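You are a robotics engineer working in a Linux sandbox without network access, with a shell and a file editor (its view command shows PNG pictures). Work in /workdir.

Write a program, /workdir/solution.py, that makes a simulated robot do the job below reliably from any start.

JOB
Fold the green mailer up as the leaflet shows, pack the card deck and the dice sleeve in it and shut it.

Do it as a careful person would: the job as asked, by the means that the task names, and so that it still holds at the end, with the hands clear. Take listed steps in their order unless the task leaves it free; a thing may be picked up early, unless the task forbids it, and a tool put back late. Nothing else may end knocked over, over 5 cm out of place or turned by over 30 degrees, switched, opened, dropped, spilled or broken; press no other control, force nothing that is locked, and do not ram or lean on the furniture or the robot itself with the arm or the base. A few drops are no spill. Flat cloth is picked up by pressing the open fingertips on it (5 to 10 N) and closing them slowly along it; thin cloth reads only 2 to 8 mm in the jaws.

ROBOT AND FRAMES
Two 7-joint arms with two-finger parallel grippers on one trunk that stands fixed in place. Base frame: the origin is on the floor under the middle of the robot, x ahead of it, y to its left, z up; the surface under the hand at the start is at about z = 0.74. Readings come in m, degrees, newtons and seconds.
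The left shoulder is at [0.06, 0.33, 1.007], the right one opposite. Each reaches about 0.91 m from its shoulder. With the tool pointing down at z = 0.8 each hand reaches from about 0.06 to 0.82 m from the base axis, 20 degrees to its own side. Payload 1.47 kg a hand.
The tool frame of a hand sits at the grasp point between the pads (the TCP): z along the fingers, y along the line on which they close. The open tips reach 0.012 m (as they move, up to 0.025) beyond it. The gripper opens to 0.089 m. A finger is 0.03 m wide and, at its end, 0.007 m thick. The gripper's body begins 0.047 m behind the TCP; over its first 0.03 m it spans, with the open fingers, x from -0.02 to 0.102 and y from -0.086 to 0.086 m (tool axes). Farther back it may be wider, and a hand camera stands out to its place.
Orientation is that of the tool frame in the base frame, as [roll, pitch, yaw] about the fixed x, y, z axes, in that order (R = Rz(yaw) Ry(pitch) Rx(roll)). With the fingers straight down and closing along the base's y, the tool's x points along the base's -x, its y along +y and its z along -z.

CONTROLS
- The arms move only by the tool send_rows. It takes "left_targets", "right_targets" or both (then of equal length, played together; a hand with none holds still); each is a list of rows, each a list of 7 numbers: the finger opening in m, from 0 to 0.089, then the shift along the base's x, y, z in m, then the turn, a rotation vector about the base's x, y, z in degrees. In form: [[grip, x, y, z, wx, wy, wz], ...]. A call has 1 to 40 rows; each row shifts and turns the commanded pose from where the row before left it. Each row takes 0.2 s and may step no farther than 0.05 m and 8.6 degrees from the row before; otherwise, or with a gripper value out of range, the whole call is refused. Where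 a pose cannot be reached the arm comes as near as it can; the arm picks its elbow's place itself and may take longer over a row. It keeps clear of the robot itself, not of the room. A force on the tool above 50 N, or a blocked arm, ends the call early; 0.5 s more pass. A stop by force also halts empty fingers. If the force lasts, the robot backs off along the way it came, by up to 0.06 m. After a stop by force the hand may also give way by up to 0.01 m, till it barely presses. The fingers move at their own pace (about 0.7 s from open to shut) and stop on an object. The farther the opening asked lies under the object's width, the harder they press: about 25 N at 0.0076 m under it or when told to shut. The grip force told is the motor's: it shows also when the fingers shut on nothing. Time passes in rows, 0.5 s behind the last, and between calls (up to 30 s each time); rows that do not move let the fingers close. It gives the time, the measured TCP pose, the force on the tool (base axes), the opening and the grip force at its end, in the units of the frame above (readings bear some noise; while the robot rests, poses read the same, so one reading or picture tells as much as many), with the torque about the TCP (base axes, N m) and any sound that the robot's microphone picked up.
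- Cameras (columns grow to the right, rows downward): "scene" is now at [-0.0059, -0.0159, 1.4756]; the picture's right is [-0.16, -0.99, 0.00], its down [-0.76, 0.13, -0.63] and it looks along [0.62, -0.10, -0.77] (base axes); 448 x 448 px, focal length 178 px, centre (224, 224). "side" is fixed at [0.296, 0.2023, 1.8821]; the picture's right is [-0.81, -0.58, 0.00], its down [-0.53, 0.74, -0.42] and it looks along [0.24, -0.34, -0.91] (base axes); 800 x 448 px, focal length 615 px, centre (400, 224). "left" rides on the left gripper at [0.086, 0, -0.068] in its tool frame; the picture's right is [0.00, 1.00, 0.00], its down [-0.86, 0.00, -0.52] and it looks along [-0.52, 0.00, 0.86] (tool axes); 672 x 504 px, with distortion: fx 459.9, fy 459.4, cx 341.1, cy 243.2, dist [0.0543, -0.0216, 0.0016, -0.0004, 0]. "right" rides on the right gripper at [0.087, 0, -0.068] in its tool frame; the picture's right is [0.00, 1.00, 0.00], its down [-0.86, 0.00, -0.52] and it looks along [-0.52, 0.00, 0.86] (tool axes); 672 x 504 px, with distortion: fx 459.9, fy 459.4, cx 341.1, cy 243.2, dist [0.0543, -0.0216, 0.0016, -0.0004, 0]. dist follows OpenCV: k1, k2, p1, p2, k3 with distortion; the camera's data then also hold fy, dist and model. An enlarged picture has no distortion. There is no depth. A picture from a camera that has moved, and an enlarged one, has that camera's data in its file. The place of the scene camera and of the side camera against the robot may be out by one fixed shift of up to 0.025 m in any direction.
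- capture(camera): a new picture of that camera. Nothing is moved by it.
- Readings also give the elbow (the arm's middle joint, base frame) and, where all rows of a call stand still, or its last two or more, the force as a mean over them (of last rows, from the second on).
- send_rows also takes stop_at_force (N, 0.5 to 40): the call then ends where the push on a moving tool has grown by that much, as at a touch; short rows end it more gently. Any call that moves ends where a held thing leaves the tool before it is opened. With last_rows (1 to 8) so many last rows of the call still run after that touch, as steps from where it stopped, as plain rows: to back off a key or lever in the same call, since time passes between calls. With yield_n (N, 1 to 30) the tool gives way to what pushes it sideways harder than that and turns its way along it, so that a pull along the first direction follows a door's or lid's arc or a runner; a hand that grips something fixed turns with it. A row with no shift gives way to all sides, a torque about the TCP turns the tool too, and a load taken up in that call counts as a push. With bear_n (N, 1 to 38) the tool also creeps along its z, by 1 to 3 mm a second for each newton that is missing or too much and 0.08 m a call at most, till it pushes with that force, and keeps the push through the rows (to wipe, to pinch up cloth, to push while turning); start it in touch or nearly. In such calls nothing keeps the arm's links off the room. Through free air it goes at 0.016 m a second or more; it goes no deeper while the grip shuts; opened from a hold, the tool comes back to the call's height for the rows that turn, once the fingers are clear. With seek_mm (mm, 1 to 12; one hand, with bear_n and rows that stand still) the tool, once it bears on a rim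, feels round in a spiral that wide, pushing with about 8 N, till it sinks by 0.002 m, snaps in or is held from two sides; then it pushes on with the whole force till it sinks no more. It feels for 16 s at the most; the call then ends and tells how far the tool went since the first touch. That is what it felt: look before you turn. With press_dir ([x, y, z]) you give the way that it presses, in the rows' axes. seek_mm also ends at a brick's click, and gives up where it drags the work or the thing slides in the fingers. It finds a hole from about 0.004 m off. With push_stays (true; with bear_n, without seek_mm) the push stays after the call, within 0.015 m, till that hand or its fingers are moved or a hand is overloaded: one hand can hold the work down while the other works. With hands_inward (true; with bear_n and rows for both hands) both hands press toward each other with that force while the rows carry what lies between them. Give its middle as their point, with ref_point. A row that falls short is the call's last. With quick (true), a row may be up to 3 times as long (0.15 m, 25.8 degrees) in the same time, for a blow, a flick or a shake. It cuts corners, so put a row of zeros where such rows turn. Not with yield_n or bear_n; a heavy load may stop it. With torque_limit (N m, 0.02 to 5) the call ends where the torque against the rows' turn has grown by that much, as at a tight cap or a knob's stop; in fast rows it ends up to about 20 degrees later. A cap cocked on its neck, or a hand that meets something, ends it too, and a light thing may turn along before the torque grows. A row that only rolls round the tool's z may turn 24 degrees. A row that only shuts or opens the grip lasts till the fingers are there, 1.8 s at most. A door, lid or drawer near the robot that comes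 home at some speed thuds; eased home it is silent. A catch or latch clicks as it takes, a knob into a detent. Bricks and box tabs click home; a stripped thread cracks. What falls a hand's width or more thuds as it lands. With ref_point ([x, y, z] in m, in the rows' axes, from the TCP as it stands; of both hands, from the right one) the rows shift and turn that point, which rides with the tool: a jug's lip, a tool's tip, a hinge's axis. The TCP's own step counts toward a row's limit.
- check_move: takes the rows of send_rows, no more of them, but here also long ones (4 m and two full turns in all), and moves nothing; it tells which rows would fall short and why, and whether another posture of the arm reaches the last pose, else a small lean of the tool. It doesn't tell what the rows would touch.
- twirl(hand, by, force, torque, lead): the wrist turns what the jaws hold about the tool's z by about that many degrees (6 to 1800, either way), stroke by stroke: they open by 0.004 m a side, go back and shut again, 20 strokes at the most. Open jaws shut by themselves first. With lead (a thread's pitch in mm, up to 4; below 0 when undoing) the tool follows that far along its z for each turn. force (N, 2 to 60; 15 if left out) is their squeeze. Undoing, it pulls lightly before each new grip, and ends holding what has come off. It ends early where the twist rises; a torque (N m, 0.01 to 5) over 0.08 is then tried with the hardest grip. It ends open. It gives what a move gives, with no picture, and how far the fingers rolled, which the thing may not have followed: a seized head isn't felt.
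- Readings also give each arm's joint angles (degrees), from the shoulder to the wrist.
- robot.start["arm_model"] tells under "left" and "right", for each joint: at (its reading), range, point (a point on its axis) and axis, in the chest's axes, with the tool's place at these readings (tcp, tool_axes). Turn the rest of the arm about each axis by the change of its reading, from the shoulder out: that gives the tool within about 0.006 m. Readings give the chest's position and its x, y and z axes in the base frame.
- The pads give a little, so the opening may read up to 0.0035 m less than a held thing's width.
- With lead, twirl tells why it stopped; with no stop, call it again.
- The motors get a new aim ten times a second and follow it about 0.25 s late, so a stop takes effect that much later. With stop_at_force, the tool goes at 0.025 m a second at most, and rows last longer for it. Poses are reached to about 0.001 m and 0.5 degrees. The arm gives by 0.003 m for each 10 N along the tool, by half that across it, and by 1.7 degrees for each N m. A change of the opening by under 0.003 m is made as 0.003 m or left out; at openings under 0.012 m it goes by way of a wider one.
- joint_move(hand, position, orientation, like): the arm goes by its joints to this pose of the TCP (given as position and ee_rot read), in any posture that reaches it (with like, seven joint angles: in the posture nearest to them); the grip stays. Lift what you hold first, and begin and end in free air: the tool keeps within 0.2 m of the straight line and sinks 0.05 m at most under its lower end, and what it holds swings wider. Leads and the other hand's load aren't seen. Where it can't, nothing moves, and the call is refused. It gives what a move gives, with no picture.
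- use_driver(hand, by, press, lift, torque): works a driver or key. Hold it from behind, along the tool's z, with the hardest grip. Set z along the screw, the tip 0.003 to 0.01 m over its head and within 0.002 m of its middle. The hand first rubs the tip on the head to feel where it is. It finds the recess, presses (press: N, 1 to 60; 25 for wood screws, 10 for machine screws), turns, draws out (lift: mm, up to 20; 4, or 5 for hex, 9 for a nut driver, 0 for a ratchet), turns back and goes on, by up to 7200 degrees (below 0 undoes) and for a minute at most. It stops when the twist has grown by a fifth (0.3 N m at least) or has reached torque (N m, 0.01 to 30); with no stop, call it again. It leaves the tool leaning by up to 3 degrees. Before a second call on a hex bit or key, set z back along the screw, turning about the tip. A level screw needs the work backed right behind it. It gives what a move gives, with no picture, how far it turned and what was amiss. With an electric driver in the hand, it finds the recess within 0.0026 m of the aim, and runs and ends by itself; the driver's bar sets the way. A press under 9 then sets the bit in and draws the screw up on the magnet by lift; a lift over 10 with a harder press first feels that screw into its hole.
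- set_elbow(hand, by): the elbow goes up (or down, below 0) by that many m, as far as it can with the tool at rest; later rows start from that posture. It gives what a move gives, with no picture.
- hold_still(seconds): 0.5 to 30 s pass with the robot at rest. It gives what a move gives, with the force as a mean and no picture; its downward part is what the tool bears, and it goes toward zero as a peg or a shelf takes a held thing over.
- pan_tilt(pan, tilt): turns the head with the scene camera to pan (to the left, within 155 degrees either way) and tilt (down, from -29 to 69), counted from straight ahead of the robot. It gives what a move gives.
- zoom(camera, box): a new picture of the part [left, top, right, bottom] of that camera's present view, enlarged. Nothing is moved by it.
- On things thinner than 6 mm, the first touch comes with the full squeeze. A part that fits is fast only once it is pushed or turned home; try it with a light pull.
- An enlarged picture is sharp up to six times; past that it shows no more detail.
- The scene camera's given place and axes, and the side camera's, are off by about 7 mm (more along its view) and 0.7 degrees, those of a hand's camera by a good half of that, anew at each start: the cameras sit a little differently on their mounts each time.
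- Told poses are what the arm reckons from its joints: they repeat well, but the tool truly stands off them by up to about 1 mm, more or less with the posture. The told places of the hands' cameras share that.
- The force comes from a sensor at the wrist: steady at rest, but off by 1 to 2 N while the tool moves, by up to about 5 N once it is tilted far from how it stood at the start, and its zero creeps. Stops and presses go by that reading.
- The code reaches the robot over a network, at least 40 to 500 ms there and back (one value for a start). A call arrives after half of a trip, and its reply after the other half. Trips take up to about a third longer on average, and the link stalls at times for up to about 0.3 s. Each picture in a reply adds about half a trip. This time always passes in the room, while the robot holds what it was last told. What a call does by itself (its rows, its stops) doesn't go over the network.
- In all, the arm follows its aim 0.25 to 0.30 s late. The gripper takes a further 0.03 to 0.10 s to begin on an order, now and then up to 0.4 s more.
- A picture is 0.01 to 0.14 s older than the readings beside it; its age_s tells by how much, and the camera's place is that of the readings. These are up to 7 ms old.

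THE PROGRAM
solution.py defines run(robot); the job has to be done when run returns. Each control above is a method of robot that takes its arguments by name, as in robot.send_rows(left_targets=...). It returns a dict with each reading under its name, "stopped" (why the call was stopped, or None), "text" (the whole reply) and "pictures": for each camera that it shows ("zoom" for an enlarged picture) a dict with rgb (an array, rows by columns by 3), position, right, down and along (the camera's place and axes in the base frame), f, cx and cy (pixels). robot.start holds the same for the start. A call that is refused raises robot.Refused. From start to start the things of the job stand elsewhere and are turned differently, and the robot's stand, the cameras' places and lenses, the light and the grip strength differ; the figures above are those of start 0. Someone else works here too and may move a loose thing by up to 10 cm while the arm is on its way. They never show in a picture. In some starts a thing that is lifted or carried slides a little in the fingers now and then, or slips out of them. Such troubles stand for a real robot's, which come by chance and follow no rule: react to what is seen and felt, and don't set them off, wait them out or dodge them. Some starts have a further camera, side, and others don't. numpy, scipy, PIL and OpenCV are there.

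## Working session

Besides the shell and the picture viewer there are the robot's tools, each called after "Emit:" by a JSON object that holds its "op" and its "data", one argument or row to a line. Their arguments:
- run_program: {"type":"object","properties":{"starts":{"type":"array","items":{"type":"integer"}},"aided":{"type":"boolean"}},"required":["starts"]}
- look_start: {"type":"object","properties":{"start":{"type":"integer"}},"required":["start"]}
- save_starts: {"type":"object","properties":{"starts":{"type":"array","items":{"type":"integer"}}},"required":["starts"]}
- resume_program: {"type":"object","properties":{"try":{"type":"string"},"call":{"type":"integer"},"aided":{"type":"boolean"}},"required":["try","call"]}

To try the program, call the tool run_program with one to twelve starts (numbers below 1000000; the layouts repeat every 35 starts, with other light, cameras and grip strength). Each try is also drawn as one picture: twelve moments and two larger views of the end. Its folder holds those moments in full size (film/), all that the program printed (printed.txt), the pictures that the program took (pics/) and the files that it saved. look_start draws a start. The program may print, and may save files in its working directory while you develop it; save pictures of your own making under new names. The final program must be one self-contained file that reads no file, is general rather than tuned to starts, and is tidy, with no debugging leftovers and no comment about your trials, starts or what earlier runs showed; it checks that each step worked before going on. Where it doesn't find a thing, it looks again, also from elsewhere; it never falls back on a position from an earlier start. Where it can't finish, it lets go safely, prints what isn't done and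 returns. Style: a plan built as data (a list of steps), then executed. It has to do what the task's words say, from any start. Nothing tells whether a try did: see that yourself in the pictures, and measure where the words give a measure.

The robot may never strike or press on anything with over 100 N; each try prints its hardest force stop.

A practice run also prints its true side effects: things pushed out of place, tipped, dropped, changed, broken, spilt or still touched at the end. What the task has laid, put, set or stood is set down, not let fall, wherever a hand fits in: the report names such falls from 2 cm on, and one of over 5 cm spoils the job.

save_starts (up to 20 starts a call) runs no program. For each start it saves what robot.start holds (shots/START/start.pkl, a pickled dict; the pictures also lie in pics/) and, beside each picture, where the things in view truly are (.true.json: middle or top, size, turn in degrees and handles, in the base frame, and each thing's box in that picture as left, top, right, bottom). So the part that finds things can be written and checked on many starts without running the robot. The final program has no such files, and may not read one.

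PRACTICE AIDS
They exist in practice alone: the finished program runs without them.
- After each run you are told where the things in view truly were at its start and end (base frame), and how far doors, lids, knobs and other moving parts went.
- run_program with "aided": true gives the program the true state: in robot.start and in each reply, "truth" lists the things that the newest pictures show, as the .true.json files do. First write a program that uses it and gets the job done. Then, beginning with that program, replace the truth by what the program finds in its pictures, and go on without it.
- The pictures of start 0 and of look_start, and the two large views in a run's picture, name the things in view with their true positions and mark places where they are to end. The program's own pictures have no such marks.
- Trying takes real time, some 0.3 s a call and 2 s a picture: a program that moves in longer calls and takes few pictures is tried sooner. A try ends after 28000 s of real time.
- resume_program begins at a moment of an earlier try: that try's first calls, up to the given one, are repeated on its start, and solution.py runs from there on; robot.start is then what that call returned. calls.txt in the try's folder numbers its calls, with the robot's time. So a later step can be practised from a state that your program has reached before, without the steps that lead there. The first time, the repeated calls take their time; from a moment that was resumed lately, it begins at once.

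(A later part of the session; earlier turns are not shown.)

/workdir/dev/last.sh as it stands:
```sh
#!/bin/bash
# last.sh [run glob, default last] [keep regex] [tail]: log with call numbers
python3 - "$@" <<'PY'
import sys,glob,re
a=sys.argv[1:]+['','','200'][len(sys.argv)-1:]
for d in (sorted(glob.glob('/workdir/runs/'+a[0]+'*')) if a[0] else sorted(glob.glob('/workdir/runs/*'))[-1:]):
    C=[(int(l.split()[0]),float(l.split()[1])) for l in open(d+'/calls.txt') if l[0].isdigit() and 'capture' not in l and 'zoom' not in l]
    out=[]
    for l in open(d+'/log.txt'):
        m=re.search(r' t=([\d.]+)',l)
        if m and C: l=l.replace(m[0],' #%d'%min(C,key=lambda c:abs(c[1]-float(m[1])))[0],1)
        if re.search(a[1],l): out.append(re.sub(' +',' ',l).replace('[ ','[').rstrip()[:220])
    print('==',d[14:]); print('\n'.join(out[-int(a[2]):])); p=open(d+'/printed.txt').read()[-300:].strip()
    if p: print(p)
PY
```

Emit:
{"op": "run_program", "data": {
  "starts": [11,1,4,6,7,8,10,12],
  "aided": true
}}

```text
start 11: the program ran to its end; ended at 814 s after 454 calls; force stops 0; side effects: none; picture: runs/044_start11/film.png
truly, at the start (base frame, m): green mailer middle [0.416, -0.086, 0.741], turned -73.0 degrees; card deck middle [0.527, 0.232, 0.749], turned -32.0 degrees; green mailer inside top [0.42, -0.085, 0.742], turned -73.0 degrees; dice sleeve middle [0.403, -0.35, 0.751], turned 155.0 degrees; green mailer right inner wall middle [0.472, -0.266, 0.741], turned to 0.0 degrees (shut 90.0, open 0.0); green mailer right wall top middle [0.462, -0.234, 0.741], turned to 0.0 degrees (shut 90.0, open 0.0); green mailer right outer wall middle [0.452, -0.202, 0.741], turned to -0.0 degrees (shut 90.0, open 0.0); green mailer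 right front ear middle [0.37, -0.217, 0.741], turned to -0.0 degrees (shut 90.0, open 0.0); green mailer right back ear middle [0.528, -0.168, 0.741], turned to 0.0 degrees (shut 90.0, open 0.0); green mailer left wall top middle [0.37, 0.063, 0.741], turned to 0.0 degrees (shut 90.0, open 0.0); green mailer left outer wall middle [0.38, 0.031, 0.741], turned to -0.0 degrees (shut 90.0, open 0.0); green mailer left inner wall middle [0.361, 0.094, 0.741], turned to 0.0 degrees (shut 90.0, open 0.0); green mailer left back ear middle [0.462, 0.046, 0.741], turned to 0.0 degrees (shut 90.0, open 0.0); green mailer front wall middle [0.336, -0.111, 0.741], turned to 0.0 degrees (shut 90.0, open 0.0); green mailer left front ear middle [0.304, -0.003, 0.741], turned to -0.0 degrees (shut 90.0, open 0.0); green mailer right lid wing middle [0.609, -0.137, 0.741], turned to 0.0 degrees (shut 90.0, open 0.0)
truly, at the end (base frame, m): green mailer middle [0.51, -0.002, 0.741], turned -90.0 degrees; card deck middle [0.512, -0.003, 0.751], turned -91.0 degrees; green mailer inside top [0.514, -0.002, 0.742], turned -90.0 degrees; dice sleeve middle [0.473, -0.411, 0.751], turned 156.0 degrees; green mailer right lid wing middle [0.565, -0.108, 0.856], turned to 0.1 degrees (shut 90.0, open 0.0); green mailer left lid wing middle [0.565, 0.104, 0.856], turned to 1.2 degrees (shut 90.0, open 0.0); green mailer right wall top middle [0.51, -0.091, 0.803], turned to 89.1 degrees (shut 90.0, open 0.0); green mailer left wall top middle [0.511, 0.087, 0.803], turned to 90.4 degrees (shut 90.0, open 0.0); green mailer tuck flap middle [0.566, -0.002, 0.936], turned to -0.0 degrees (shut 90.0, open 0.0); green mailer right outer wall middle [0.51, -0.093, 0.772], turned to 89.6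 degrees (shut 90.0, open 0.0); green mailer left outer wall middle [0.511, 0.089, 0.772], turned to 89.6 degrees (shut 90.0, open 0.0); green mailer right inner wall middle [0.51, -0.088, 0.773], turned to 91.3 degrees (shut 90.0, open 0.0); green mailer left inner wall middle [0.511, 0.085, 0.773], turned to 89.9 degrees (shut 90.0, open 0.0); green mailer right back ear middle [0.54, -0.091, 0.771], turned to 89.5 degrees (shut 90.0, open 0.0); green mailer left back ear middle [0.541, 0.087, 0.771], turned to 89.5 degrees (shut 90.0, open 0.0); green mailer left front ear middle [0.481, 0.087, 0.77], turned to 89.5 degrees (shut 90.0, open 0.0)
truly, parts that move: green mailer right inner wall turns from 90 (shut) to 0 (open) degrees: 0 at the start, 0 to 106.5 on the way, 91.3 at the end; green mailer right wall top turns from 90 (shut) to 0 (open) degrees: 0 at the start, 0 to 101.3 on the way, 89.1 at the end; green mailer right outer wall turns from 90 (shut) to 0 (open) degrees: -0 at the start, -0 to 90.4 on the way, 89.6 at the end; green mailer right front ear turns from 90 (shut) to 0 (open) degrees: -0 at the start, -9.3 to 164.5 on the way, 89.5 at the end; green mailer right back ear turns from 90 (shut) to 0 (open) degrees: 0 at the start, -35.2 to 155.1 on the way, 89.5 at the end; green mailer left wall top turns from 90 (shut) to 0 (open) degrees: 0 at the start, 0 to 103.1 on the way, 90.4 at the end; green mailer left outer wall turns from 90 (shut) to 0 (open) degrees: -0 at the start, -0 to 90.4 on the way, 89.6 at the end; green mailer left inner wall turns from 90 (shut) to 0 (open) degrees: 0 at the start, 0 to 106.4 on the way, 89.9 at the end

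start 1: the program ran to its end; ended at 504 s after 250 calls; force stops 3, the hardest at 56 N; side effects: none; picture: runs/044_start1/film.png
truly, at the start (base frame, m): green mailer middle [0.491, -0.029, 0.741], turned -106.0 degrees; card deck middle [0.426, 0.34, 0.749], turned -95.0 degrees; green mailer inside top [0.495, -0.03, 0.742], turned -106.0 degrees; dice sleeve middle [0.444, -0.426, 0.751], turned 46.0 degrees; green mailer left front ear middle [0.442, 0.101, 0.741], turned to -0.0 degrees (shut 90.0, open 0.0); green mailer right inner wall middle [0.44, -0.21, 0.741], turned to 0.0 degrees (shut 90.0, open 0.0); green mailer left wall top middle [0.534, 0.12, 0.741], turned to 0.0 degrees (shut 90.0, open 0.0); green mailer left outer wall middle [0.525, 0.088, 0.741], turned to -0.0 degrees (shut 90.0, open 0.0); green mailer right wall top middle [0.449, -0.178, 0.741], turned to 0.0 degrees (shut 90.0, open 0.0); green mailer left inner wall middle [0.543, 0.152, 0.741], turned to 0.0 degrees (shut 90.0, open 0.0); green mailer right outer wall middle [0.458, -0.146, 0.741], turned to -0.0 degrees (shut 90.0, open 0.0); green mailer right back ear middle [0.54, -0.159, 0.741], turned to 0.0 degrees (shut 90.0, open 0.0); green mailer front wall middle [0.41, -0.006, 0.741], turned to 0.0 degrees (shut 90.0, open 0.0); green mailer left back ear middle [0.601, 0.056, 0.741], turned to 0.0 degrees (shut 90.0, open 0.0); green mailer right lid wing middle [0.625, -0.177, 0.741], turned to 0.0 degrees (shut 90.0, open 0.0); green mailer right front ear middle [0.381, -0.114, 0.741], turned to -0.0 degrees (shut 90.0, open 0.0)
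truly, at the end (base frame, m): green mailer middle [0.419, 0.003, 0.741], turned -92.0 degrees; card deck middle [0.471, 0.41, 0.749], turned -94.0 degrees; green mailer inside top [0.423, 0.003, 0.742], turned -92.0 degrees; dice sleeve middle [0.444, -0.426, 0.751], turned 46.0 degrees; green mailer left inner wall middle [0.424, 0.191, 0.741], turned to -0.0 degrees (shut 90.0, open 0.0); green mailer right inner wall middle [0.413, -0.185, 0.742], turned to -0.0 degrees (shut 90.0, open 0.0); green mailer left wall top middle [0.423, 0.158, 0.741], turned to 0.3 degrees (shut 90.0, open 0.0); green mailer right wall top middle [0.414, -0.152, 0.741], turned to 0.3 degrees (shut 90.0, open 0.0); green mailer left front ear middle [0.347, 0.117, 0.761], turned to 0.0 degrees (shut 90.0, open 0.0); green mailer right front ear middle [0.34, -0.107, 0.761], turned to 0.0 degrees (shut 90.0, open 0.0); green mailer left outer wall middle [0.422, 0.125, 0.741], turned to 0.0 degrees (shut 90.0, open 0.0); green mailer right outer wall middle [0.415, -0.119, 0.741], turned to 0.2 degrees (shut 90.0, open 0.0); green mailer right back ear middle [0.498, -0.111, 0.741], turned to 0.4 degrees (shut 90.0, open 0.0); green mailer left back ear middle [0.505, 0.112, 0.741], turned to 0.1 degrees (shut 90.0, open 0.0); green mailer right lid wing middle [0.585, -0.108, 0.741], turned to 0.4 degrees (shut 90.0, open 0.0); green mailer left lid wing middle [0.591, 0.104, 0.741], turned to 0.1 degrees (shut 90.0, open 0.0)
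truly, parts that move: green mailer left front ear turns from 90 (shut) to 0 (open) degrees: -0 at the start, -0 to -0 on the way, 0 at the end; green mailer right inner wall turns from 90 (shut) to 0 (open) degrees: 0 at the start, 0 to 0 on the way, -0 at the end; green mailer left wall top turns from 90 (shut) to 0 (open) degrees: 0 at the start, 0 to 0.3 on the way, 0.3 at the end; green mailer left outer wall turns from 90 (shut) to 0 (open) degrees: -0 at the start, -0 to 0.1 on the way, 0 at the end; green mailer right wall top turns from 90 (shut) to 0 (open) degrees: 0 at the start, 0 to 0.3 on the way, 0.3 at the end; green mailer left inner wall turns from 90 (shut) to 0 (open) degrees: 0 at the start, 0 to 0 on the way, -0 at the end; green mailer right outer wall turns from 90 (shut) to 0 (open) degrees: -0 at the start, -0 to 0.4 on the way, 0.2 at the end; green mailer right back ear turns from 90 (shut) to 0 (open) degrees: 0 at the start, 0 to 0.4 on the way, 0.4 at the end

start 4: the program ran to its end; ended at 1302 s after 633 calls; force stops 1, the hardest at 50 N; side effects: none; picture: runs/044_start4/film.png
truly, at the start (base frame, m): green mailer middle [0.574, 0.037, 0.741], turned -148.0 degrees; card deck middle [0.614, 0.297, 0.749], turned 94.0 degrees; green mailer inside top [0.576, 0.034, 0.742], turned -148.0 degrees; dice sleeve middle [0.623, -0.313, 0.751], turned 34.0 degrees; green mailer right inner wall middle [0.415, -0.063, 0.741], turned to 0.0 degrees (shut 90.0, open 0.0); green mailer right back ear middle [0.523, -0.093, 0.741], turned to 0.0 degrees (shut 90.0, open 0.0); green mailer right wall top middle [0.443, -0.045, 0.741], turned to 0.0 degrees (shut 90.0, open 0.0); green mailer right outer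 wall middle [0.471, -0.028, 0.741], turned to -0.0 degrees (shut 90.0, open 0.0); green mailer front wall middle [0.529, 0.108, 0.741], turned to 0.0 degrees (shut 90.0, open 0.0); green mailer right front ear middle [0.435, 0.048, 0.741], turned to -0.0 degrees (shut 90.0, open 0.0); green mailer right lid wing middle [0.574, -0.162, 0.741], turned to 0.0 degrees (shut 90.0, open 0.0); green mailer left front ear middle [0.625, 0.167, 0.741], turned to -0.0 degrees (shut 90.0, open 0.0); green mailer back wall middle [0.619, -0.035, 0.741], turned to -0.0 degrees (shut 90.0, open 0.0); green mailer lid middle [0.663, -0.105, 0.741], turned to -0.0 degrees (shut 90.0, open 0.0); green mailer left outer wall middle [0.677, 0.102, 0.741], turned to -0.0 degrees (shut 90.0, open 0.0); green mailer tuck flap middle [0.706, -0.173, 0.741], turned to -0.0 degrees (shut 90.0, open 0.0)
truly, at the end (base frame, m): green mailer middle [0.498, 0.002, 0.741], turned -86.0 degrees; card deck middle [0.502, -0.002, 0.751], turned -85.0 degrees; green mailer inside top [0.502, 0.002, 0.742], turned -86.0 degrees; dice sleeve middle [0.487, 0.025, 0.772], turned 107.0 degrees; green mailer right wall top middle [0.504, -0.087, 0.803], turned to 89.2 degrees (shut 90.0, open 0.0); green mailer left wall top middle [0.492, 0.091, 0.803], turned to 87.9 degrees (shut 90.0, open 0.0); green mailer right outer wall middle [0.504, -0.089, 0.772], turned to 89.6 degrees (shut 90.0, open 0.0); green mailer left outer wall middle [0.492, 0.093, 0.772], turned to 89.6 degrees (shut 90.0, open 0.0); green mailer left lid wing middle [0.493, 0.085, 0.778], turned to 88.0 degrees (shut 90.0, open 0.0); green mailer right front ear middle [0.474, -0.088, 0.771], turned to 89.5 degrees (shut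 90.0, open 0.0); green mailer right inner wall middle [0.504, -0.084, 0.773], turned to 90.8 degrees (shut 90.0, open 0.0); green mailer left inner wall middle [0.492, 0.088, 0.773], turned to 92.4 degrees (shut 90.0, open 0.0); green mailer left back ear middle [0.522, 0.092, 0.77], turned to 89.5 degrees (shut 90.0, open 0.0); green mailer right lid wing middle [0.503, -0.075, 0.778], turned to 103.2 degrees (shut 90.0, open 0.0); green mailer right back ear middle [0.533, -0.084, 0.77], turned to 89.5 degrees (shut 90.0, open 0.0); green mailer left front ear middle [0.462, 0.088, 0.771], turned to 89.5 degrees (shut 90.0, open 0.0)
truly, parts that move: green mailer right inner wall turns from 90 (shut) to 0 (open) degrees: 0 at the start, 0 to 105.9 on the way, 90.8 at the end; green mailer right back ear turns from 90 (shut) to 0 (open) degrees: 0 at the start, -34.8 to 155.5 on the way, 89.5 at the end; green mailer right wall top turns from 90 (shut) to 0 (open) degrees: 0 at the start, 0 to 102.6 on the way, 89.2 at the end; green mailer right outer wall turns from 90 (shut) to 0 (open) degrees: -0 at the start, -0 to 90.4 on the way, 89.6 at the end; green mailer front wall turns from 90 (shut) to 0 (open) degrees: 0 at the start, 0 to 145.5 on the way, 89.4 at the end; green mailer right front ear turns from 90 (shut) to 0 (open) degrees: -0 at the start, -9.1 to 163.3 on the way, 89.5 at the end; green mailer right lid wing turns from 90 (shut) to 0 (open) degrees: 0 at the start, 0 to 172 on the way, 103.2 at the end; green mailer left front ear turns from 90 (shut) to 0 (open) degrees: -0 at the start, -9.1 to 165.4 on the way, 89.5 at the end

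start 6: the program ran to its end; ended at 1030 s after 545 calls; force stops 0; side effects: none; picture: runs/044_start6/film.png
truly, at the start (base frame, m): green mailer middle [0.5, 0.128, 0.741], turned -104.0 degrees; card deck middle [0.623, 0.431, 0.749], turned 98.0 degrees; green mailer inside top [0.504, 0.127, 0.742], turned -104.0 degrees; dice sleeve middle [0.417, -0.246, 0.751], turned -122.0 degrees; green mailer right inner wall middle [0.453, -0.054, 0.741], turned to 0.0 degrees (shut 90.0, open 0.0); green mailer right wall top middle [0.461, -0.022, 0.741], turned to 0.0 degrees (shut 90.0, open 0.0); green mailer right outer wall middle [0.469, 0.01, 0.741], turned to -0.0 degrees (shut 90.0, open 0.0); green mailer right back ear middle [0.552, -0.001, 0.741], turned to 0.0 degrees (shut 90.0, open 0.0); green mailer right front ear middle [0.392, 0.04, 0.741], turned to -0.0 degrees (shut 90.0, open 0.0); green mailer right lid wing middle [0.637, -0.017, 0.741], turned to 0.0 degrees (shut 90.0, open 0.0); green mailer left front ear middle [0.448, 0.257, 0.741], turned to -0.0 degrees (shut 90.0, open 0.0); green mailer back wall middle [0.582, 0.107, 0.741], turned to -0.0 degrees (shut 90.0, open 0.0); green mailer front wall middle [0.418, 0.149, 0.741], turned to 0.0 degrees (shut 90.0, open 0.0); green mailer left inner wall middle [0.547, 0.31, 0.741], turned to 0.0 degrees (shut 90.0, open 0.0); green mailer left wall top middle [0.539, 0.278, 0.741], turned to 0.0 degrees (shut 90.0, open 0.0); green mailer left outer wall middle [0.53, 0.246, 0.741], turned to -0.0 degrees (shut 90.0, open 0.0)
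truly, at the end (base frame, m): green mailer middle [0.496, 0.002, 0.741], turned -85.0 degrees; card deck middle [0.498, -0.003, 0.751], turned -83.0 degrees; green mailer inside top [0.5, 0.003, 0.742], turned -85.0 degrees; dice sleeve middle [0.48, 0.03, 0.771], turned -77.0 degrees; green mailer right wall top middle [0.504, -0.086, 0.803], turned to 89.7 degrees (shut 90.0, open 0.0); green mailer left wall top middle [0.489, 0.091, 0.803], turned to 88.2 degrees (shut 90.0, open 0.0); green mailer right outer wall middle [0.504, -0.088, 0.772], turned to 89.6 degrees (shut 90.0, open 0.0); green mailer left outer wall middle [0.488, 0.093, 0.772], turned to 89.6 degrees (shut 90.0, open 0.0); green mailer left lid wing middle [0.489, 0.085, 0.778], turned to 88.0 degrees (shut 90.0, open 0.0); green mailer right front ear middle [0.474, -0.089, 0.771], turned to 89.5 degrees (shut 90.0, open 0.0); green mailer left back ear middle [0.518, 0.093, 0.77], turned to 89.5 degrees (shut 90.0, open 0.0); green mailer right inner wall middle [0.504, -0.084, 0.773], turned to 90.3 degrees (shut 90.0, open 0.0); green mailer left inner wall middle [0.489, 0.088, 0.773], turned to 92.2 degrees (shut 90.0, open 0.0); green mailer right lid wing middle [0.503, -0.075, 0.778], turned to 103.2 degrees (shut 90.0, open 0.0); green mailer left front ear middle [0.459, 0.088, 0.771], turned to 89.5 degrees (shut 90.0, open 0.0); green mailer lid middle [0.496, 0.002, 0.801], turned to 91.5 degrees (shut 90.0, open 0.0)
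truly, parts that move: green mailer right inner wall turns from 90 (shut) to 0 (open) degrees: 0 at the start, 0 to 106.5 on the way, 90.3 at the end; green mailer right wall top turns from 90 (shut) to 0 (open) degrees: 0 at the start, 0 to 99.9 on the way, 89.7 at the end; green mailer right outer wall turns from 90 (shut) to 0 (open) degrees: -0 at the start, -0 to 90.4 on the way, 89.6 at the end; green mailer right back ear turns from 90 (shut) to 0 (open) degrees: 0 at the start, -35.1 to 153.4 on the way, 89.5 at the end; green mailer right front ear turns from 90 (shut) to 0 (open) degrees: -0 at the start, -9.5 to 167.9 on the way, 89.5 at the end; green mailer right lid wing turns from 90 (shut) to 0 (open) degrees: 0 at the start, 0 to 172 on the way, 103.2 at the end; green mailer left front ear turns from 90 (shut) to 0 (open) degrees: -0 at the start, -9.5 to 160.7 on the way, 89.5 at the end; green mailer back wall turns from 90 (shut) to 0 (open) degrees: -0 at the start, -0.6 to 145.3 on the way, 90.8 at the end

start 7: the program ran to its end; ended at 1226 s after 565 calls; force stops 0; side effects: none; picture: runs/044_start7/film.png
truly, at the start (base frame, m): green mailer middle [0.58, 0.007, 0.741], turned -33.0 degrees; card deck middle [0.424, 0.299, 0.749], turned -15.0 degrees; green mailer inside top [0.583, 0.01, 0.742], turned -33.0 degrees; dice sleeve middle [0.576, -0.261, 0.751], turned -136.0 degrees; green mailer left lid wing middle [0.584, 0.206, 0.741], turned to 0.0 degrees (shut 90.0, open 0.0); green mailer left back ear middle [0.532, 0.137, 0.741], turned to 0.0 degrees (shut 90.0, open 0.0); green mailer left inner wall middle [0.423, 0.109, 0.741], turned to 0.0 degrees (shut 90.0, open 0.0); green mailer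 left wall top middle [0.45, 0.091, 0.741], turned to 0.0 degrees (shut 90.0, open 0.0); green mailer left outer wall middle [0.478, 0.073, 0.741], turned to -0.0 degrees (shut 90.0, open 0.0); green mailer front wall middle [0.535, -0.064, 0.741], turned to 0.0 degrees (shut 90.0, open 0.0); green mailer left front ear middle [0.441, -0.002, 0.741], turned to -0.0 degrees (shut 90.0, open 0.0); green mailer lid middle [0.672, 0.147, 0.741], turned to -0.0 degrees (shut 90.0, open 0.0); green mailer back wall middle [0.626, 0.078, 0.741], turned to -0.0 degrees (shut 90.0, open 0.0); green mailer right front ear middle [0.629, -0.124, 0.741], turned to -0.0 degrees (shut 90.0, open 0.0); green mailer tuck flap middle [0.715, 0.215, 0.741], turned to -0.0 degrees (shut 90.0, open 0.0); green mailer right outer wall middle [0.683, -0.06, 0.741], turned to -0.0 degrees (shut 90.0, open 0.0)
truly, at the end (base frame, m): green mailer middle [0.512, 0.003, 0.741], turned -91.0 degrees; card deck middle [0.514, 0.002, 0.751], turned -90.0 degrees; green mailer inside top [0.516, 0.003, 0.742], turned -91.0 degrees; dice sleeve middle [0.498, 0.002, 0.772], turned -91.0 degrees; green mailer right wall top middle [0.511, -0.086, 0.803], turned to 88.7 degrees (shut 90.0, open 0.0); green mailer left wall top middle [0.513, 0.091, 0.803], turned to 88.6 degrees (shut 90.0, open 0.0); green mailer right outer wall middle [0.511, -0.088, 0.772], turned to 89.6 degrees (shut 90.0, open 0.0); green mailer left outer wall middle [0.513, 0.094, 0.772], turned to 89.6 degrees (shut 90.0, open 0.0); green mailer right inner wall middle [0.511, -0.084, 0.773], turned to 91.4 degrees (shut 90.0, open 0.0); green mailer left inner wall middle [0.513, 0.089, 0.773], turned to 91.3 degrees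 (shut 90.0, open 0.0); green mailer left lid wing middle [0.513, 0.081, 0.778], turned to 99.2 degrees (shut 90.0, open 0.0); green mailer left front ear middle [0.483, 0.092, 0.771], turned to 89.5 degrees (shut 90.0, open 0.0); green mailer right back ear middle [0.541, -0.086, 0.77], turned to 89.5 degrees (shut 90.0, open 0.0); green mailer right lid wing middle [0.511, -0.075, 0.778], turned to 103.2 degrees (shut 90.0, open 0.0); green mailer right front ear middle [0.481, -0.086, 0.771], turned to 89.5 degrees (shut 90.0, open 0.0); green mailer left back ear middle [0.543, 0.091, 0.77], turned to 89.5 degrees (shut 90.0, open 0.0)
truly, parts that move: green mailer left lid wing turns from 90 (shut) to 0 (open) degrees: 0 at the start, 0 to 172 on the way, 99.2 at the end; green mailer left back ear turns from 90 (shut) to 0 (open) degrees: 0 at the start, -1.2 to 156 on the way, 89.5 at the end; green mailer left inner wall turns from 90 (shut) to 0 (open) degrees: 0 at the start, 0 to 106.3 on the way, 91.3 at the end; green mailer left wall top turns from 90 (shut) to 0 (open) degrees: 0 at the start, 0 to 103.7 on the way, 88.6 at the end; green mailer left outer wall turns from 90 (shut) to 0 (open) degrees: -0 at the start, -0 to 90.4 on the way, 89.6 at the end; green mailer front wall turns from 90 (shut) to 0 (open) degrees: 0 at the start, 0 to 144.1 on the way, 89.4 at the end; green mailer left front ear turns from 90 (shut) to 0 (open) degrees: -0 at the start, -7 to 165.8 on the way, 89.5 at the end; green mailer lid turns from 90 (shut) to 0 (open) degrees: -0 at the start, -0.7 to 91.5 on the way, 91.4 at the end

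start 8: the program ran to its end; ended at 1074 s after 556 calls; force stops 0; side effects: none; picture: runs/044_start8/film.png
truly, at the start (base frame, m): green mailer middle [0.5, -0.068, 0.741], turned -154.0 degrees; card deck middle [0.467, 0.182, 0.749], turned -117.0 degrees; green mailer inside top [0.502, -0.071, 0.742], turned -154.0 degrees; dice sleeve middle [0.441, -0.356, 0.751], turned -31.0 degrees; green mailer front wall middle [0.464, 0.008, 0.741], turned to 0.0 degrees (shut 90.0, open 0.0); green mailer left front ear middle [0.566, 0.055, 0.741], turned to -0.0 degrees (shut 90.0, open 0.0); green mailer right lid wing middle [0.478, -0.266, 0.741], turned to 0.0 degrees (shut 90.0, open 0.0); green mailer right front ear middle [0.364, -0.041, 0.741], turned to -0.0 degrees (shut 90.0, open 0.0); green mailer right back ear middle [0.435, -0.191, 0.741], turned to 0.0 degrees (shut 90.0, open 0.0); green mailer left outer wall middle [0.61, -0.015, 0.741], turned to -0.0 degrees (shut 90.0, open 0.0); green mailer left wall top middle [0.64, -0.001, 0.741], turned to 0.0 degrees (shut 90.0, open 0.0); green mailer lid middle [0.573, -0.219, 0.741], turned to -0.0 degrees (shut 90.0, open 0.0); green mailer right outer wall middle [0.39, -0.12, 0.741], turned to -0.0 degrees (shut 90.0, open 0.0); green mailer tuck flap middle [0.607, -0.292, 0.741], turned to -0.0 degrees (shut 90.0, open 0.0); green mailer left inner wall middle [0.67, 0.013, 0.741], turned to 0.0 degrees (shut 90.0, open 0.0); green mailer right wall top middle [0.36, -0.135, 0.741], turned to -0.0 degrees (shut 90.0, open 0.0)
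truly, at the end (base frame, m): green mailer middle [0.514, 0.001, 0.741], turned -90.0 degrees; card deck middle [0.515, 0.001, 0.751], turned 91.0 degrees; green mailer inside top [0.518, 0.002, 0.742], turned -90.0 degrees; dice sleeve middle [0.5, 0.002, 0.772], turned -89.0 degrees; green mailer right wall top middle [0.514, -0.087, 0.803], turned to 88.1 degrees (shut 90.0, open 0.0); green mailer left wall top middle [0.513, 0.09, 0.803], turned to 88.3 degrees (shut 90.0, open 0.0); green mailer right outer wall middle [0.514, -0.09, 0.772], turned to 89.6 degrees (shut 90.0, open 0.0); green mailer left outer wall middle [0.513, 0.092, 0.772], turned to 89.6 degrees (shut 90.0, open 0.0); green mailer right inner wall middle [0.514, -0.085, 0.773], turned to 91.9 degrees (shut 90.0, open 0.0); green mailer left inner wall middle [0.513, 0.088, 0.773], turned to 91.7 degrees (shut 90.0, open 0.0); green mailer right front ear middle [0.484, -0.087, 0.771], turned to 89.5 degrees (shut 90.0, open 0.0); green mailer right lid wing middle [0.514, -0.076, 0.778], turned to 103.2 degrees (shut 90.0, open 0.0); green mailer left lid wing middle [0.513, 0.081, 0.778], turned to 98.5 degrees (shut 90.0, open 0.0); green mailer right back ear middle [0.544, -0.087, 0.77], turned to 89.5 degrees (shut 90.0, open 0.0); green mailer left front ear middle [0.483, 0.09, 0.771], turned to 89.5 degrees (shut 90.0, open 0.0); green mailer left back ear middle [0.543, 0.09, 0.77], turned to 89.5 degrees (shut 90.0, open 0.0)
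truly, parts that move: green mailer front wall turns from 90 (shut) to 0 (open) degrees: 0 at the start, 0 to 145.6 on the way, 89.4 at the end; green mailer left front ear turns from 90 (shut) to 0 (open) degrees: -0 at the start, -9.3 to 165 on the way, 89.5 at the end; green mailer right lid wing turns from 90 (shut) to 0 (open) degrees: 0 at the start, 0 to 172 on the way, 103.2 at the end; green mailer right front ear turns from 90 (shut) to 0 (open) degrees: -0 at the start, -9.4 to 163.6 on the way, 89.5 at the end; green mailer right back ear turns from 90 (shut) to 0 (open) degrees: 0 at the start, -34.8 to 154.5 on the way, 89.5 at the end; green mailer left outer wall turns from 90 (shut) to 0 (open) degrees: -0 at the start, -0 to 90.4 on the way, 89.6 at the end; green mailer left wall top turns from 90 (shut) to 0 (open) degrees: 0 at the start, 0 to 103.3 on the way, 88.3 at the end; green mailer lid turns from 90 (shut) to 0 (open) degrees: -0 at the start, -0.6 to 91.5 on the way, 91.4 at the end

start 10: the program ran to its end; ended at 1170 s after 577 calls; force stops 0; side effects: none; picture: runs/044_start10/film.png
truly, at the start (base frame, m): green mailer middle [0.562, -0.161, 0.741], turned -133.0 degrees; card deck middle [0.529, 0.178, 0.749], turned 24.0 degrees; green mailer inside top [0.565, -0.164, 0.742], turned -133.0 degrees; dice sleeve middle [0.508, -0.378, 0.751], turned 73.0 degrees; green mailer left front ear middle [0.576, -0.023, 0.741], turned to -0.0 degrees (shut 90.0, open 0.0); green mailer front wall middle [0.5, -0.104, 0.741], turned to 0.0 degrees (shut 90.0, open 0.0); green mailer left outer wall middle [0.644, -0.072, 0.741], turned to -0.0 degrees (shut 90.0, open 0.0); green mailer left wall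 top middle [0.667, -0.047, 0.741], turned to 0.0 degrees (shut 90.0, open 0.0); green mailer right front ear middle [0.425, -0.188, 0.741], turned to -0.0 degrees (shut 90.0, open 0.0); green mailer left inner wall middle [0.689, -0.023, 0.741], turned to 0.0 degrees (shut 90.0, open 0.0); green mailer right inner wall middle [0.434, -0.3, 0.741], turned to 0.0 degrees (shut 90.0, open 0.0); green mailer right back ear middle [0.547, -0.3, 0.741], turned to 0.0 degrees (shut 90.0, open 0.0); green mailer right wall top middle [0.456, -0.276, 0.741], turned to 0.0 degrees (shut 90.0, open 0.0); green mailer right lid wing middle [0.614, -0.354, 0.741], turned to 0.0 degrees (shut 90.0, open 0.0); green mailer right outer wall middle [0.479, -0.251, 0.741], turned to -0.0 degrees (shut 90.0, open 0.0); green mailer left back ear middle [0.698, -0.135, 0.741], turned to 0.0 degrees (shut 90.0, open 0.0)
truly, at the end (base frame, m): green mailer middle [0.514, 0.004, 0.741], turned -89.0 degrees; card deck middle [0.515, 0.004, 0.751], turned -89.0 degrees; green mailer inside top [0.518, 0.004, 0.742], turned -89.0 degrees; dice sleeve middle [0.499, 0.005, 0.772], turned 91.0 degrees; green mailer right wall top middle [0.515, -0.085, 0.803], turned to 88.9 degrees (shut 90.0, open 0.0); green mailer left wall top middle [0.513, 0.092, 0.803], turned to 88.4 degrees (shut 90.0, open 0.0); green mailer right outer wall middle [0.515, -0.087, 0.772], turned to 89.6 degrees (shut 90.0, open 0.0); green mailer left outer wall middle [0.513, 0.095, 0.772], turned to 89.6 degrees (shut 90.0, open 0.0); green mailer right inner wall middle [0.515, -0.083, 0.773], turned to 91.1 degrees (shut 90.0, open 0.0); green mailer right front ear middle [0.485, -0.085, 0.771], turned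 to 89.5 degrees (shut 90.0, open 0.0); green mailer left inner wall middle [0.513, 0.09, 0.773], turned to 91.6 degrees (shut 90.0, open 0.0); green mailer right lid wing middle [0.515, -0.074, 0.778], turned to 103.2 degrees (shut 90.0, open 0.0); green mailer left lid wing middle [0.513, 0.083, 0.778], turned to 98.8 degrees (shut 90.0, open 0.0); green mailer right back ear middle [0.545, -0.085, 0.77], turned to 89.5 degrees (shut 90.0, open 0.0); green mailer left back ear middle [0.542, 0.093, 0.77], turned to 89.5 degrees (shut 90.0, open 0.0); green mailer left front ear middle [0.482, 0.092, 0.771], turned to 89.5 degrees (shut 90.0, open 0.0)
truly, parts that move: green mailer left front ear turns from 90 (shut) to 0 (open) degrees: -0 at the start, -9 to 163.6 on the way, 89.5 at the end; green mailer front wall turns from 90 (shut) to 0 (open) degrees: 0 at the start, 0 to 145.4 on the way, 89.4 at the end; green mailer left outer wall turns from 90 (shut) to 0 (open) degrees: -0 at the start, -0 to 90.4 on the way, 89.6 at the end; green mailer left wall top turns from 90 (shut) to 0 (open) degrees: 0 at the start, 0 to 103.3 on the way, 88.4 at the end; green mailer right front ear turns from 90 (shut) to 0 (open) degrees: -0 at the start, -9 to 165.2 on the way, 89.5 at the end; green mailer left inner wall turns from 90 (shut) to 0 (open) degrees: 0 at the start, 0 to 106.6 on the way, 91.6 at the end; green mailer right inner wall turns from 90 (shut) to 0 (open) degrees: 0 at the start, -0.1 to 106.3 on the way, 91.1 at the end; green mailer right back ear turns from 90 (shut) to 0 (open) degrees: 0 at the start, -34.9 to 152.4 on the way, 89.5 at the end

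start 12: the program ran to its end; ended at 796 s after 457 calls; force stops 0; side effects: none; picture: runs/044_start12/film.png
truly, at the start (base frame, m): green mailer middle [0.583, -0.095, 0.741], turned -51.0 degrees; card deck middle [0.514, 0.188, 0.749], turned -112.0 degrees; green mailer inside top [0.586, -0.093, 0.742], turned -51.0 degrees; dice sleeve middle [0.513, -0.497, 0.751], turned 154.0 degrees; green mailer left inner wall middle [0.466, 0.052, 0.741], turned to 0.0 degrees (shut 90.0, open 0.0); green mailer left wall top middle [0.486, 0.026, 0.741], turned to 0.0 degrees (shut 90.0, open 0.0); green mailer left outer wall middle [0.507, 0.0, 0.741], turned to -0.0 degrees (shut 90.0, open 0.0); green mailer left back ear middle [0.578, 0.044, 0.741], turned to 0.0 degrees (shut 90.0, open 0.0); green mailer left front ear middle [0.449, -0.059, 0.741], turned to -0.0 degrees (shut 90.0, open 0.0); green mailer left lid wing middle [0.649, 0.093, 0.741], turned to 0.0 degrees (shut 90.0, open 0.0); green mailer back wall middle [0.649, -0.042, 0.741], turned to -0.0 degrees (shut 90.0, open 0.0); green mailer front wall middle [0.518, -0.148, 0.741], turned to 0.0 degrees (shut 90.0, open 0.0); green mailer right front ear middle [0.588, -0.234, 0.741], turned to -0.0 degrees (shut 90.0, open 0.0); green mailer lid middle [0.714, 0.01, 0.741], turned to -0.0 degrees (shut 90.0, open 0.0); green mailer right outer wall middle [0.659, -0.19, 0.741], turned to -0.0 degrees (shut 90.0, open 0.0); green mailer tuck flap middle [0.777, 0.06, 0.741], turned to -0.0 degrees (shut 90.0, open 0.0)
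truly, at the end (base frame, m): green mailer middle [0.515, -0.079, 0.741], turned -68.0 degrees; card deck middle [0.483, 0.408, 0.749], turned -112.0 degrees; green mailer inside top [0.519, -0.077, 0.742], turned -68.0 degrees; dice sleeve middle [0.513, -0.497, 0.751], turned 154.0 degrees; green mailer left lid wing middle [0.55, 0.05, 0.853], turned to 1.0 degrees (shut 90.0, open 0.0); green mailer tuck flap middle [0.609, -0.04, 0.929], turned to -0.0 degrees (shut 90.0, open 0.0); green mailer right inner wall middle [0.565, -0.201, 0.792], turned to 67.1 degrees (shut 90.0, open 0.0); green mailer right lid wing middle [0.631, -0.145, 0.853], turned to 0.3 degrees (shut 90.0, open 0.0); green mailer right wall top middle [0.572, -0.217, 0.765], turned to 39.7 degrees (shut 90.0, open 0.0); green mailer right front ear middle [0.516, -0.174, 0.774], turned to 90.0 degrees (shut 90.0, open 0.0); green mailer left inner wall middle [0.444, 0.095, 0.743], turned to 1.1 degrees (shut 90.0, open 0.0); green mailer left back ear middle [0.515, 0.02, 0.775], turned to 83.1 degrees (shut 90.0, open 0.0); green mailer right outer wall middle [0.56, -0.19, 0.752], turned to 21.1 degrees (shut 90.0, open 0.0); green mailer lid middle [0.591, -0.048, 0.852], turned to -0.4 degrees (shut 90.0, open 0.0); green mailer left wall top middle [0.456, 0.065, 0.742], turned to 1.1 degrees (shut 90.0, open 0.0); green mailer right back ear middle [0.584, -0.149, 0.775], turned to 83.5 degrees (shut 90.0, open 0.0)
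truly, parts that move: green mailer left inner wall turns from 90 (shut) to 0 (open) degrees: 0 at the start, 0 to 3.2 on the way, 1.1 at the end; green mailer left wall top turns from 90 (shut) to 0 (open) degrees: 0 at the start, 0 to 5 on the way, 1.1 at the end; green mailer left outer wall turns from 90 (shut) to 0 (open) degrees: -0 at the start, -0 to 7.6 on the way, 0.6 at the end; green mailer left back ear turns from 90 (shut) to 0 (open) degrees: 0 at the start, -1.2 to 152.5 on the way, 83.1 at the end; green mailer left front ear turns from 90 (shut) to 0 (open) degrees: -0 at the start, -9.1 to 165.7 on the way, 89.9 at the end; green mailer left lid wing turns from 90 (shut) to 0 (open) degrees: 0 at the start, 0 to 1.1 on the way, 1 at the end; green mailer back wall turns from 90 (shut) to 0 (open) degrees: -0 at the start, -0.6 to 145.4 on the way, 75.8 at the end; green mailer front wall turns from 90 (shut) to 0 (open) degrees: 0 at the start, 0 to 145.5 on the way, 80.2 at the end
```

```bash
cd /workdir; dev/last.sh 044 'Could|watch|Not done|MOVED|shut\.' 12 | cut -c1-150
```

```text
== 044_start1
Could not fold up the front wall: a pose is out of reach
Could not fold up the front wall: stopped in row 3 (left hand): the force on the tool passed its limit at 51 N (the readings are from after the stop);
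Could not fold up the front wall: stopped in row 2 (left hand): the force on the tool passed its limit at 50 N (the readings are from after the stop);
Could not fold up the front wall: stopped in row 3 (left hand): the force on the tool passed its limit at 56 N (the readings are from after the stop);
Not done: fold up the front wall; fold up the back wall; fold in the right ears; fold in the left ears; set the back wall upright; roll in the right s
== 044_start10
 watch {'fr': 89.3, 'ba': 91.1, 'li': 91.2, 'tu': 88.4}
 look watch:1467 v81 q=0.96 err=0.3,0.6,-0.0 fr=90/89 ba=90/91 li=91/91
 watch {'fr': 89.3, 'ba': 91.1, 'li': 91.2, 'tu': 88.4}
 look watch:1467 v83 q=0.96 err=0.3,0.5,0.0 fr=90/89 ba=90/91 li=91/91
 watch {'fr': 89.3, 'ba': 91.1, 'li': 91.2, 'tu': 88.4}
 look watch:1467 v87 q=0.98 err=-0.3,0.1,0.0 fr=90/89 ba=90/91 li=92/91
 watch {'fr': 89.4, 'ba': 90.9, 'li': 91.4, 'tu': 88.2}
 look watch:1467 v89 q=0.97 err=-0.3,0.0,0.0 fr=90/89 ba=90/91 li=92/91
 watch {'fr': 89.4, 'ba': 90.9, 'li': 91.4, 'tu': 88.2}
 look watch:1467 v91 q=0.97 err=-0.3,0.1,0.0 fr=90/89 ba=90/91 li=92/91
 watch {'fr': 89.4, 'ba': 90.9, 'li': 91.4, 'tu': 88.2}
The mailer is folded, packed and shut.
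== 044_start11
 MOVED dice sleeve [0.403, -0.35, 0.751] [0.369, -0.31, 0.751] 157.0 0
 MOVED dice sleeve [0.369, -0.31, 0.751] [0.345, -0.28, 0.751] 156.0 0
Could not put the dice sleeve aside: the right hand shut to 16.0 mm and missed its hold
Could not pack the dice sleeve: the dice sleeve is out of reach
Could not pack the dice sleeve: the dice sleeve is out of reach
Could not pack the dice sleeve: the dice sleeve is out of reach
Could not pack the dice sleeve: the dice sleeve is out of reach
Not done: pack the dice sleeve; fold the wings and the tuck; shut the lid; press the lid home; watch; repress; watch
== 044_start12
Could not roll in the right side wall: the tabs did not click into their slots
Could not roll in the right side wall: it found no way there; nothing moved
Could not roll in the right side wall: the right hand shut to 2.4 mm and missed its hold
Could not roll in the right side wall: the right hand shut to 25.7 mm and missed its hold
Not done: roll in the right side wall; roll in the left side wall; pack the card deck; pack the dice sleeve; fold the wings and the tuck; shut the lid
== 044_start4
 watch {'fr': 89.3, 'ba': 91.1, 'li': 91.1, 'tu': 88.5}
 look watch:1467 v92 q=0.97 err=0.6,0.4,-0.0 fr=90/89 ba=91/91 li=91/91
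 watch {'fr': 89.3, 'ba': 91.1, 'li': 91.1, 'tu': 88.5}
 look watch:1467 v94 q=0.99 err=0.6,0.5,-0.0 fr=90/89 ba=91/91 li=91/91
 watch {'fr': 89.3, 'ba': 91.1, 'li': 91.1, 'tu': 88.5}
 look watch:1467 v98 q=0.97 err=1.1,0.1,-0.0 fr=90/89 ba=90/91 li=91/91
 watch {'fr': 89.4, 'ba': 90.9, 'li': 91.4, 'tu': 88.2}
 look watch:1467 v100 q=0.96 err=1.1,0.1,-0.0 fr=90/89 ba=90/91 li=91/91
 watch {'fr': 89.4, 'ba': 90.9, 'li': 91.4, 'tu': 88.2}
 look watch:1467 v102 q=0.96 err=1.1,0.1,-0.0 fr=90/89 ba=90/91 li=91/91
 watch {'fr': 89.4, 'ba': 90.9, 'li': 91.4, 'tu': 88.2}
The mailer is folded, packed and shut.
== 044_start6
 watch {'fr': 89.6, 'ba': 90.8, 'li': 91.4, 'tu': 88.1}
 look watch:1467 v76 q=0.99 err=0.3,-1.0,-0.5 fr=90/90 ba=90/91 li=90/91
 watch {'fr': 89.6, 'ba': 90.8, 'li': 91.4, 'tu': 88.1}
 look watch:1467 v78 q=0.99 err=0.4,-0.9,-0.5 fr=90/90 ba=90/91 li=90/91
 watch {'fr': 89.6, 'ba': 90.8, 'li': 91.4, 'tu': 88.1}
 look watch:1467 v82 q=0.99 err=0.9,-0.9,-0.4 fr=90/90 ba=90/91 li=91/92
 watch {'fr': 89.6, 'ba': 90.8, 'li': 91.5, 'tu': 88.1}
 look watch:1467 v84 q=1.00 err=0.9,-1.0,-0.4 fr=91/90 ba=90/91 li=91/92
 watch {'fr': 89.6, 'ba': 90.8, 'li': 91.5, 'tu': 88.1}
 look watch:1467 v86 q=0.99 err=0.9,-1.0,-0.4 fr=90/90 ba=90/91 li=91/92
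 watch {'fr': 89.6, 'ba': 90.8, 'li': 91.5, 'tu': 88.1}
The mailer is folded, packed and shut.
== 044_start7
 watch {'li': 91.3, 'ba': 90.9, 'fr': 89.4, 'tu': 88.3}
 look watch:1467 v81 q=0.98 err=-0.5,-0.3,0.2 fr=90/89 ba=90/91 li=92/91
 watch {'li': 91.3, 'ba': 90.9, 'fr': 89.4, 'tu': 88.3}
 look watch:1467 v83 q=0.99 err=-0.5,-0.2,0.2 fr=90/89 ba=90/91 li=92/91
 watch {'li': 91.3, 'ba': 90.9, 'fr': 89.4, 'tu': 88.3}
 look watch:1467 v87 q=0.97 err=0.0,-0.6,0.3 fr=90/89 ba=90/91 li=92/91
 watch {'li': 91.4, 'ba': 90.8, 'fr': 89.4, 'tu': 88.1}
 look watch:1467 v89 q=0.97 err=0.0,-0.7,0.3 fr=90/89 ba=90/91 li=92/91
 watch {'li': 91.4, 'ba': 90.8, 'fr': 89.4, 'tu': 88.1}
 look watch:1467 v91 q=0.97 err=-0.0,-0.7,0.3 fr=90/89 ba=90/91 li=92/91
 watch {'li': 91.4, 'ba': 90.8, 'fr': 89.4, 'tu': 88.1}
The mailer is folded, packed and shut.
== 044_start8
 watch {'fr': 89.3, 'li': 91.3, 'tu': 88.3, 'ba': 90.9}
 look watch:1467 v78 q=0.99 err=0.1,0.7,0.7 fr=90/89 ba=90/91 li=91/91
 watch {'fr': 89.3, 'li': 91.3, 'tu': 88.3, 'ba': 90.9}
 look watch:1467 v80 q=0.99 err=0.1,0.7,0.7 fr=90/89 ba=90/91 li=91/91
 watch {'fr': 89.3, 'li': 91.3, 'tu': 88.3, 'ba': 90.9}
 look watch:1467 v84 q=0.99 err=-0.5,1.1,0.7 fr=90/89 ba=90/91 li=91/91
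 watch {'fr': 89.4, 'li': 91.4, 'tu': 88.2, 'ba': 90.9}
 look watch:1467 v86 q=0.99 err=-0.5,1.1,0.7 fr=90/89 ba=90/91 li=91/91
 watch {'fr': 89.4, 'li': 91.4, 'tu': 88.2, 'ba': 90.9}
 look watch:1467 v88 q=0.99 err=-0.5,1.1,0.7 fr=90/89 ba=90/91 li=91/91
 watch {'fr': 89.4, 'li': 91.4, 'tu': 88.2, 'ba': 90.9}
The mailer is folded, packed and shut.
```

```bash
cd /workdir
dev/last.sh 044_start1/ 'fold_front|Could|look v' 60 2>/dev/null | head -5; mv runs/044_start1 runs/044_start01; dev/last.sh 044_start01 'fold_front|Could|look v' 80 | head -34 | cut -c1-210
```

```text
== 044_start01
STEP 5 fold_front call=90
 look fold_front:846 v25 q=0.97 err=-1.8,0.2,-0.4 edge=323.0
swing<fold_front:855 #96 |r e=0,0,0 F=0,0,0 g=88.8 dbox=2,-0,0,0
fold_front:857 #98 |r e=1,1,1 F=0,0,0 g=88.8 dbox=2,-0,0,0
fold_front:858 #99 |r e=1,1,7 F=-4,-2,16 g=89.2 dbox=3,1,0,-1
 !! margin -22 [92, -46, -30, 139, -32, 66, -19] swing<fold_front:859
swing<fold_front:859 #101 |l e=0,0,1 F=0,0,0 g=88.8 dbox=3,1,0,-1
fold_front:861 #102 |l e=0,0,0 F=0,0,0 g=79.7 dbox=3,1,0,-1
fold_front:863 #103 |l e=0,0,0 F=-2,0,0 g=79.9 dbox=6,1,0,-1 fr=74
fold_front:865 #104 |l e=-1,0,0 F=-1,0,0 g=40.5 dbox=6,1,0,-1 fr=62
fold_front:866 #105 |l e=0,0,0 F=-1,0,0 g=24.4 dbox=6,1,0,-1 fr=56
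pinch<fold_front:867 #106 |l e=1,0,3 F=4,-4,-4 g=2.0 dbox=3,3,0,0 fr=72
fold_front:868 #107 |r e=0,0,1 F=0,0,0 g=88.8 dbox=2,2,0,0 fr=72
fold_front:869 #108 |r e=0,0,-1 F=0,0,0 g=88.8 dbox=1,1,0,0 fr=72
glide<fold_front:870 #109 |l e=-64,2,24 F=-1,0,5 g=2.0 dbox=1,1,0,0 fr=72 !! row 1 (row 1: the arm can't take that pose from this posture; short by 0.006 m and 6.0 degrees)
Could not fold up the front wall: a pose is out of reach
STEP 5 fold_front call=123
swing:367<drag_to_edge<fold_front:846 #125 |l e=0,0,1 F=0,0,0 g=88.8 dbox=2,-0,0,-0 fr=37
swing:367<drag_to_edge<fold_front:846 #127 |r e=0,1,0 F=0,0,0 g=88.8 dbox=2,-0,0,-0 fr=37
drag_to_edge<fold_front:846 #128 |l e=0,0,0 F=0,0,0 g=0.0 |r e=0,1,0 F=0,0,0 g=0.0 dbox=2,-0,0,-0 fr=37
drag_to_edge<fold_front:846 #129 |l e=0,0,8 F=-7,4,21 g=0.0 |r e=1,0,8 F=-7,-4,22 g=0.0 dbox=2,-0,0,-0 fr=37
drag_to_edge<fold_front:846 #130 |l e=0,0,0 F=0,0,0 g=0.0 |r e=0,0,0 F=0,0,0 g=0.0 dbox=-22,-2,0,3 fr=37
 look fold_front:846 v30 q=0.98 err=-1.5,-0.4,0.3 fr=34/37
swing<fold_front:855 #140 |r e=0,0,0 F=0,0,0 g=88.8 dbox=2,0,0,-0 fr=37
fold_front:857 #142 |r e=0,0,0 F=0,0,0 g=88.8 dbox=2,0,0,-0 fr=37
fold_front:858 #143 |r e=1,1,7 F=-5,-3,15 g=89.2 dbox=3,0,0,-0 fr=37
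 !! margin -9 [92, -45, -30, 138, -32, 66, -17] swing<fold_front:859
swing<fold_front:859 #145 |l e=0,0,0 F=0,0,0 g=88.8 dbox=3,0,0,-0 fr=37
fold_front:861 #146 |l e=0,1,0 F=0,0,0 g=79.9 dbox=3,0,0,-0 fr=37
fold_front:863 #147 |l e=-1,1,0 F=-1,0,-1 g=79.9 dbox=4,1,0,-0 fr=76
fold_front:865 #148 |l e=0,1,0 F=0,0,0 g=40.5 dbox=4,1,0,-0 fr=65
fold_front:866 #149 |l e=0,1,0 F=0,0,0 g=24.4 dbox=4,1,0,-0 fr=58
pinch<fold_front:867 #150 |l e=1,0,2 F=3,-2,0 g=2.0 dbox=2,1,0,1 fr=72
```

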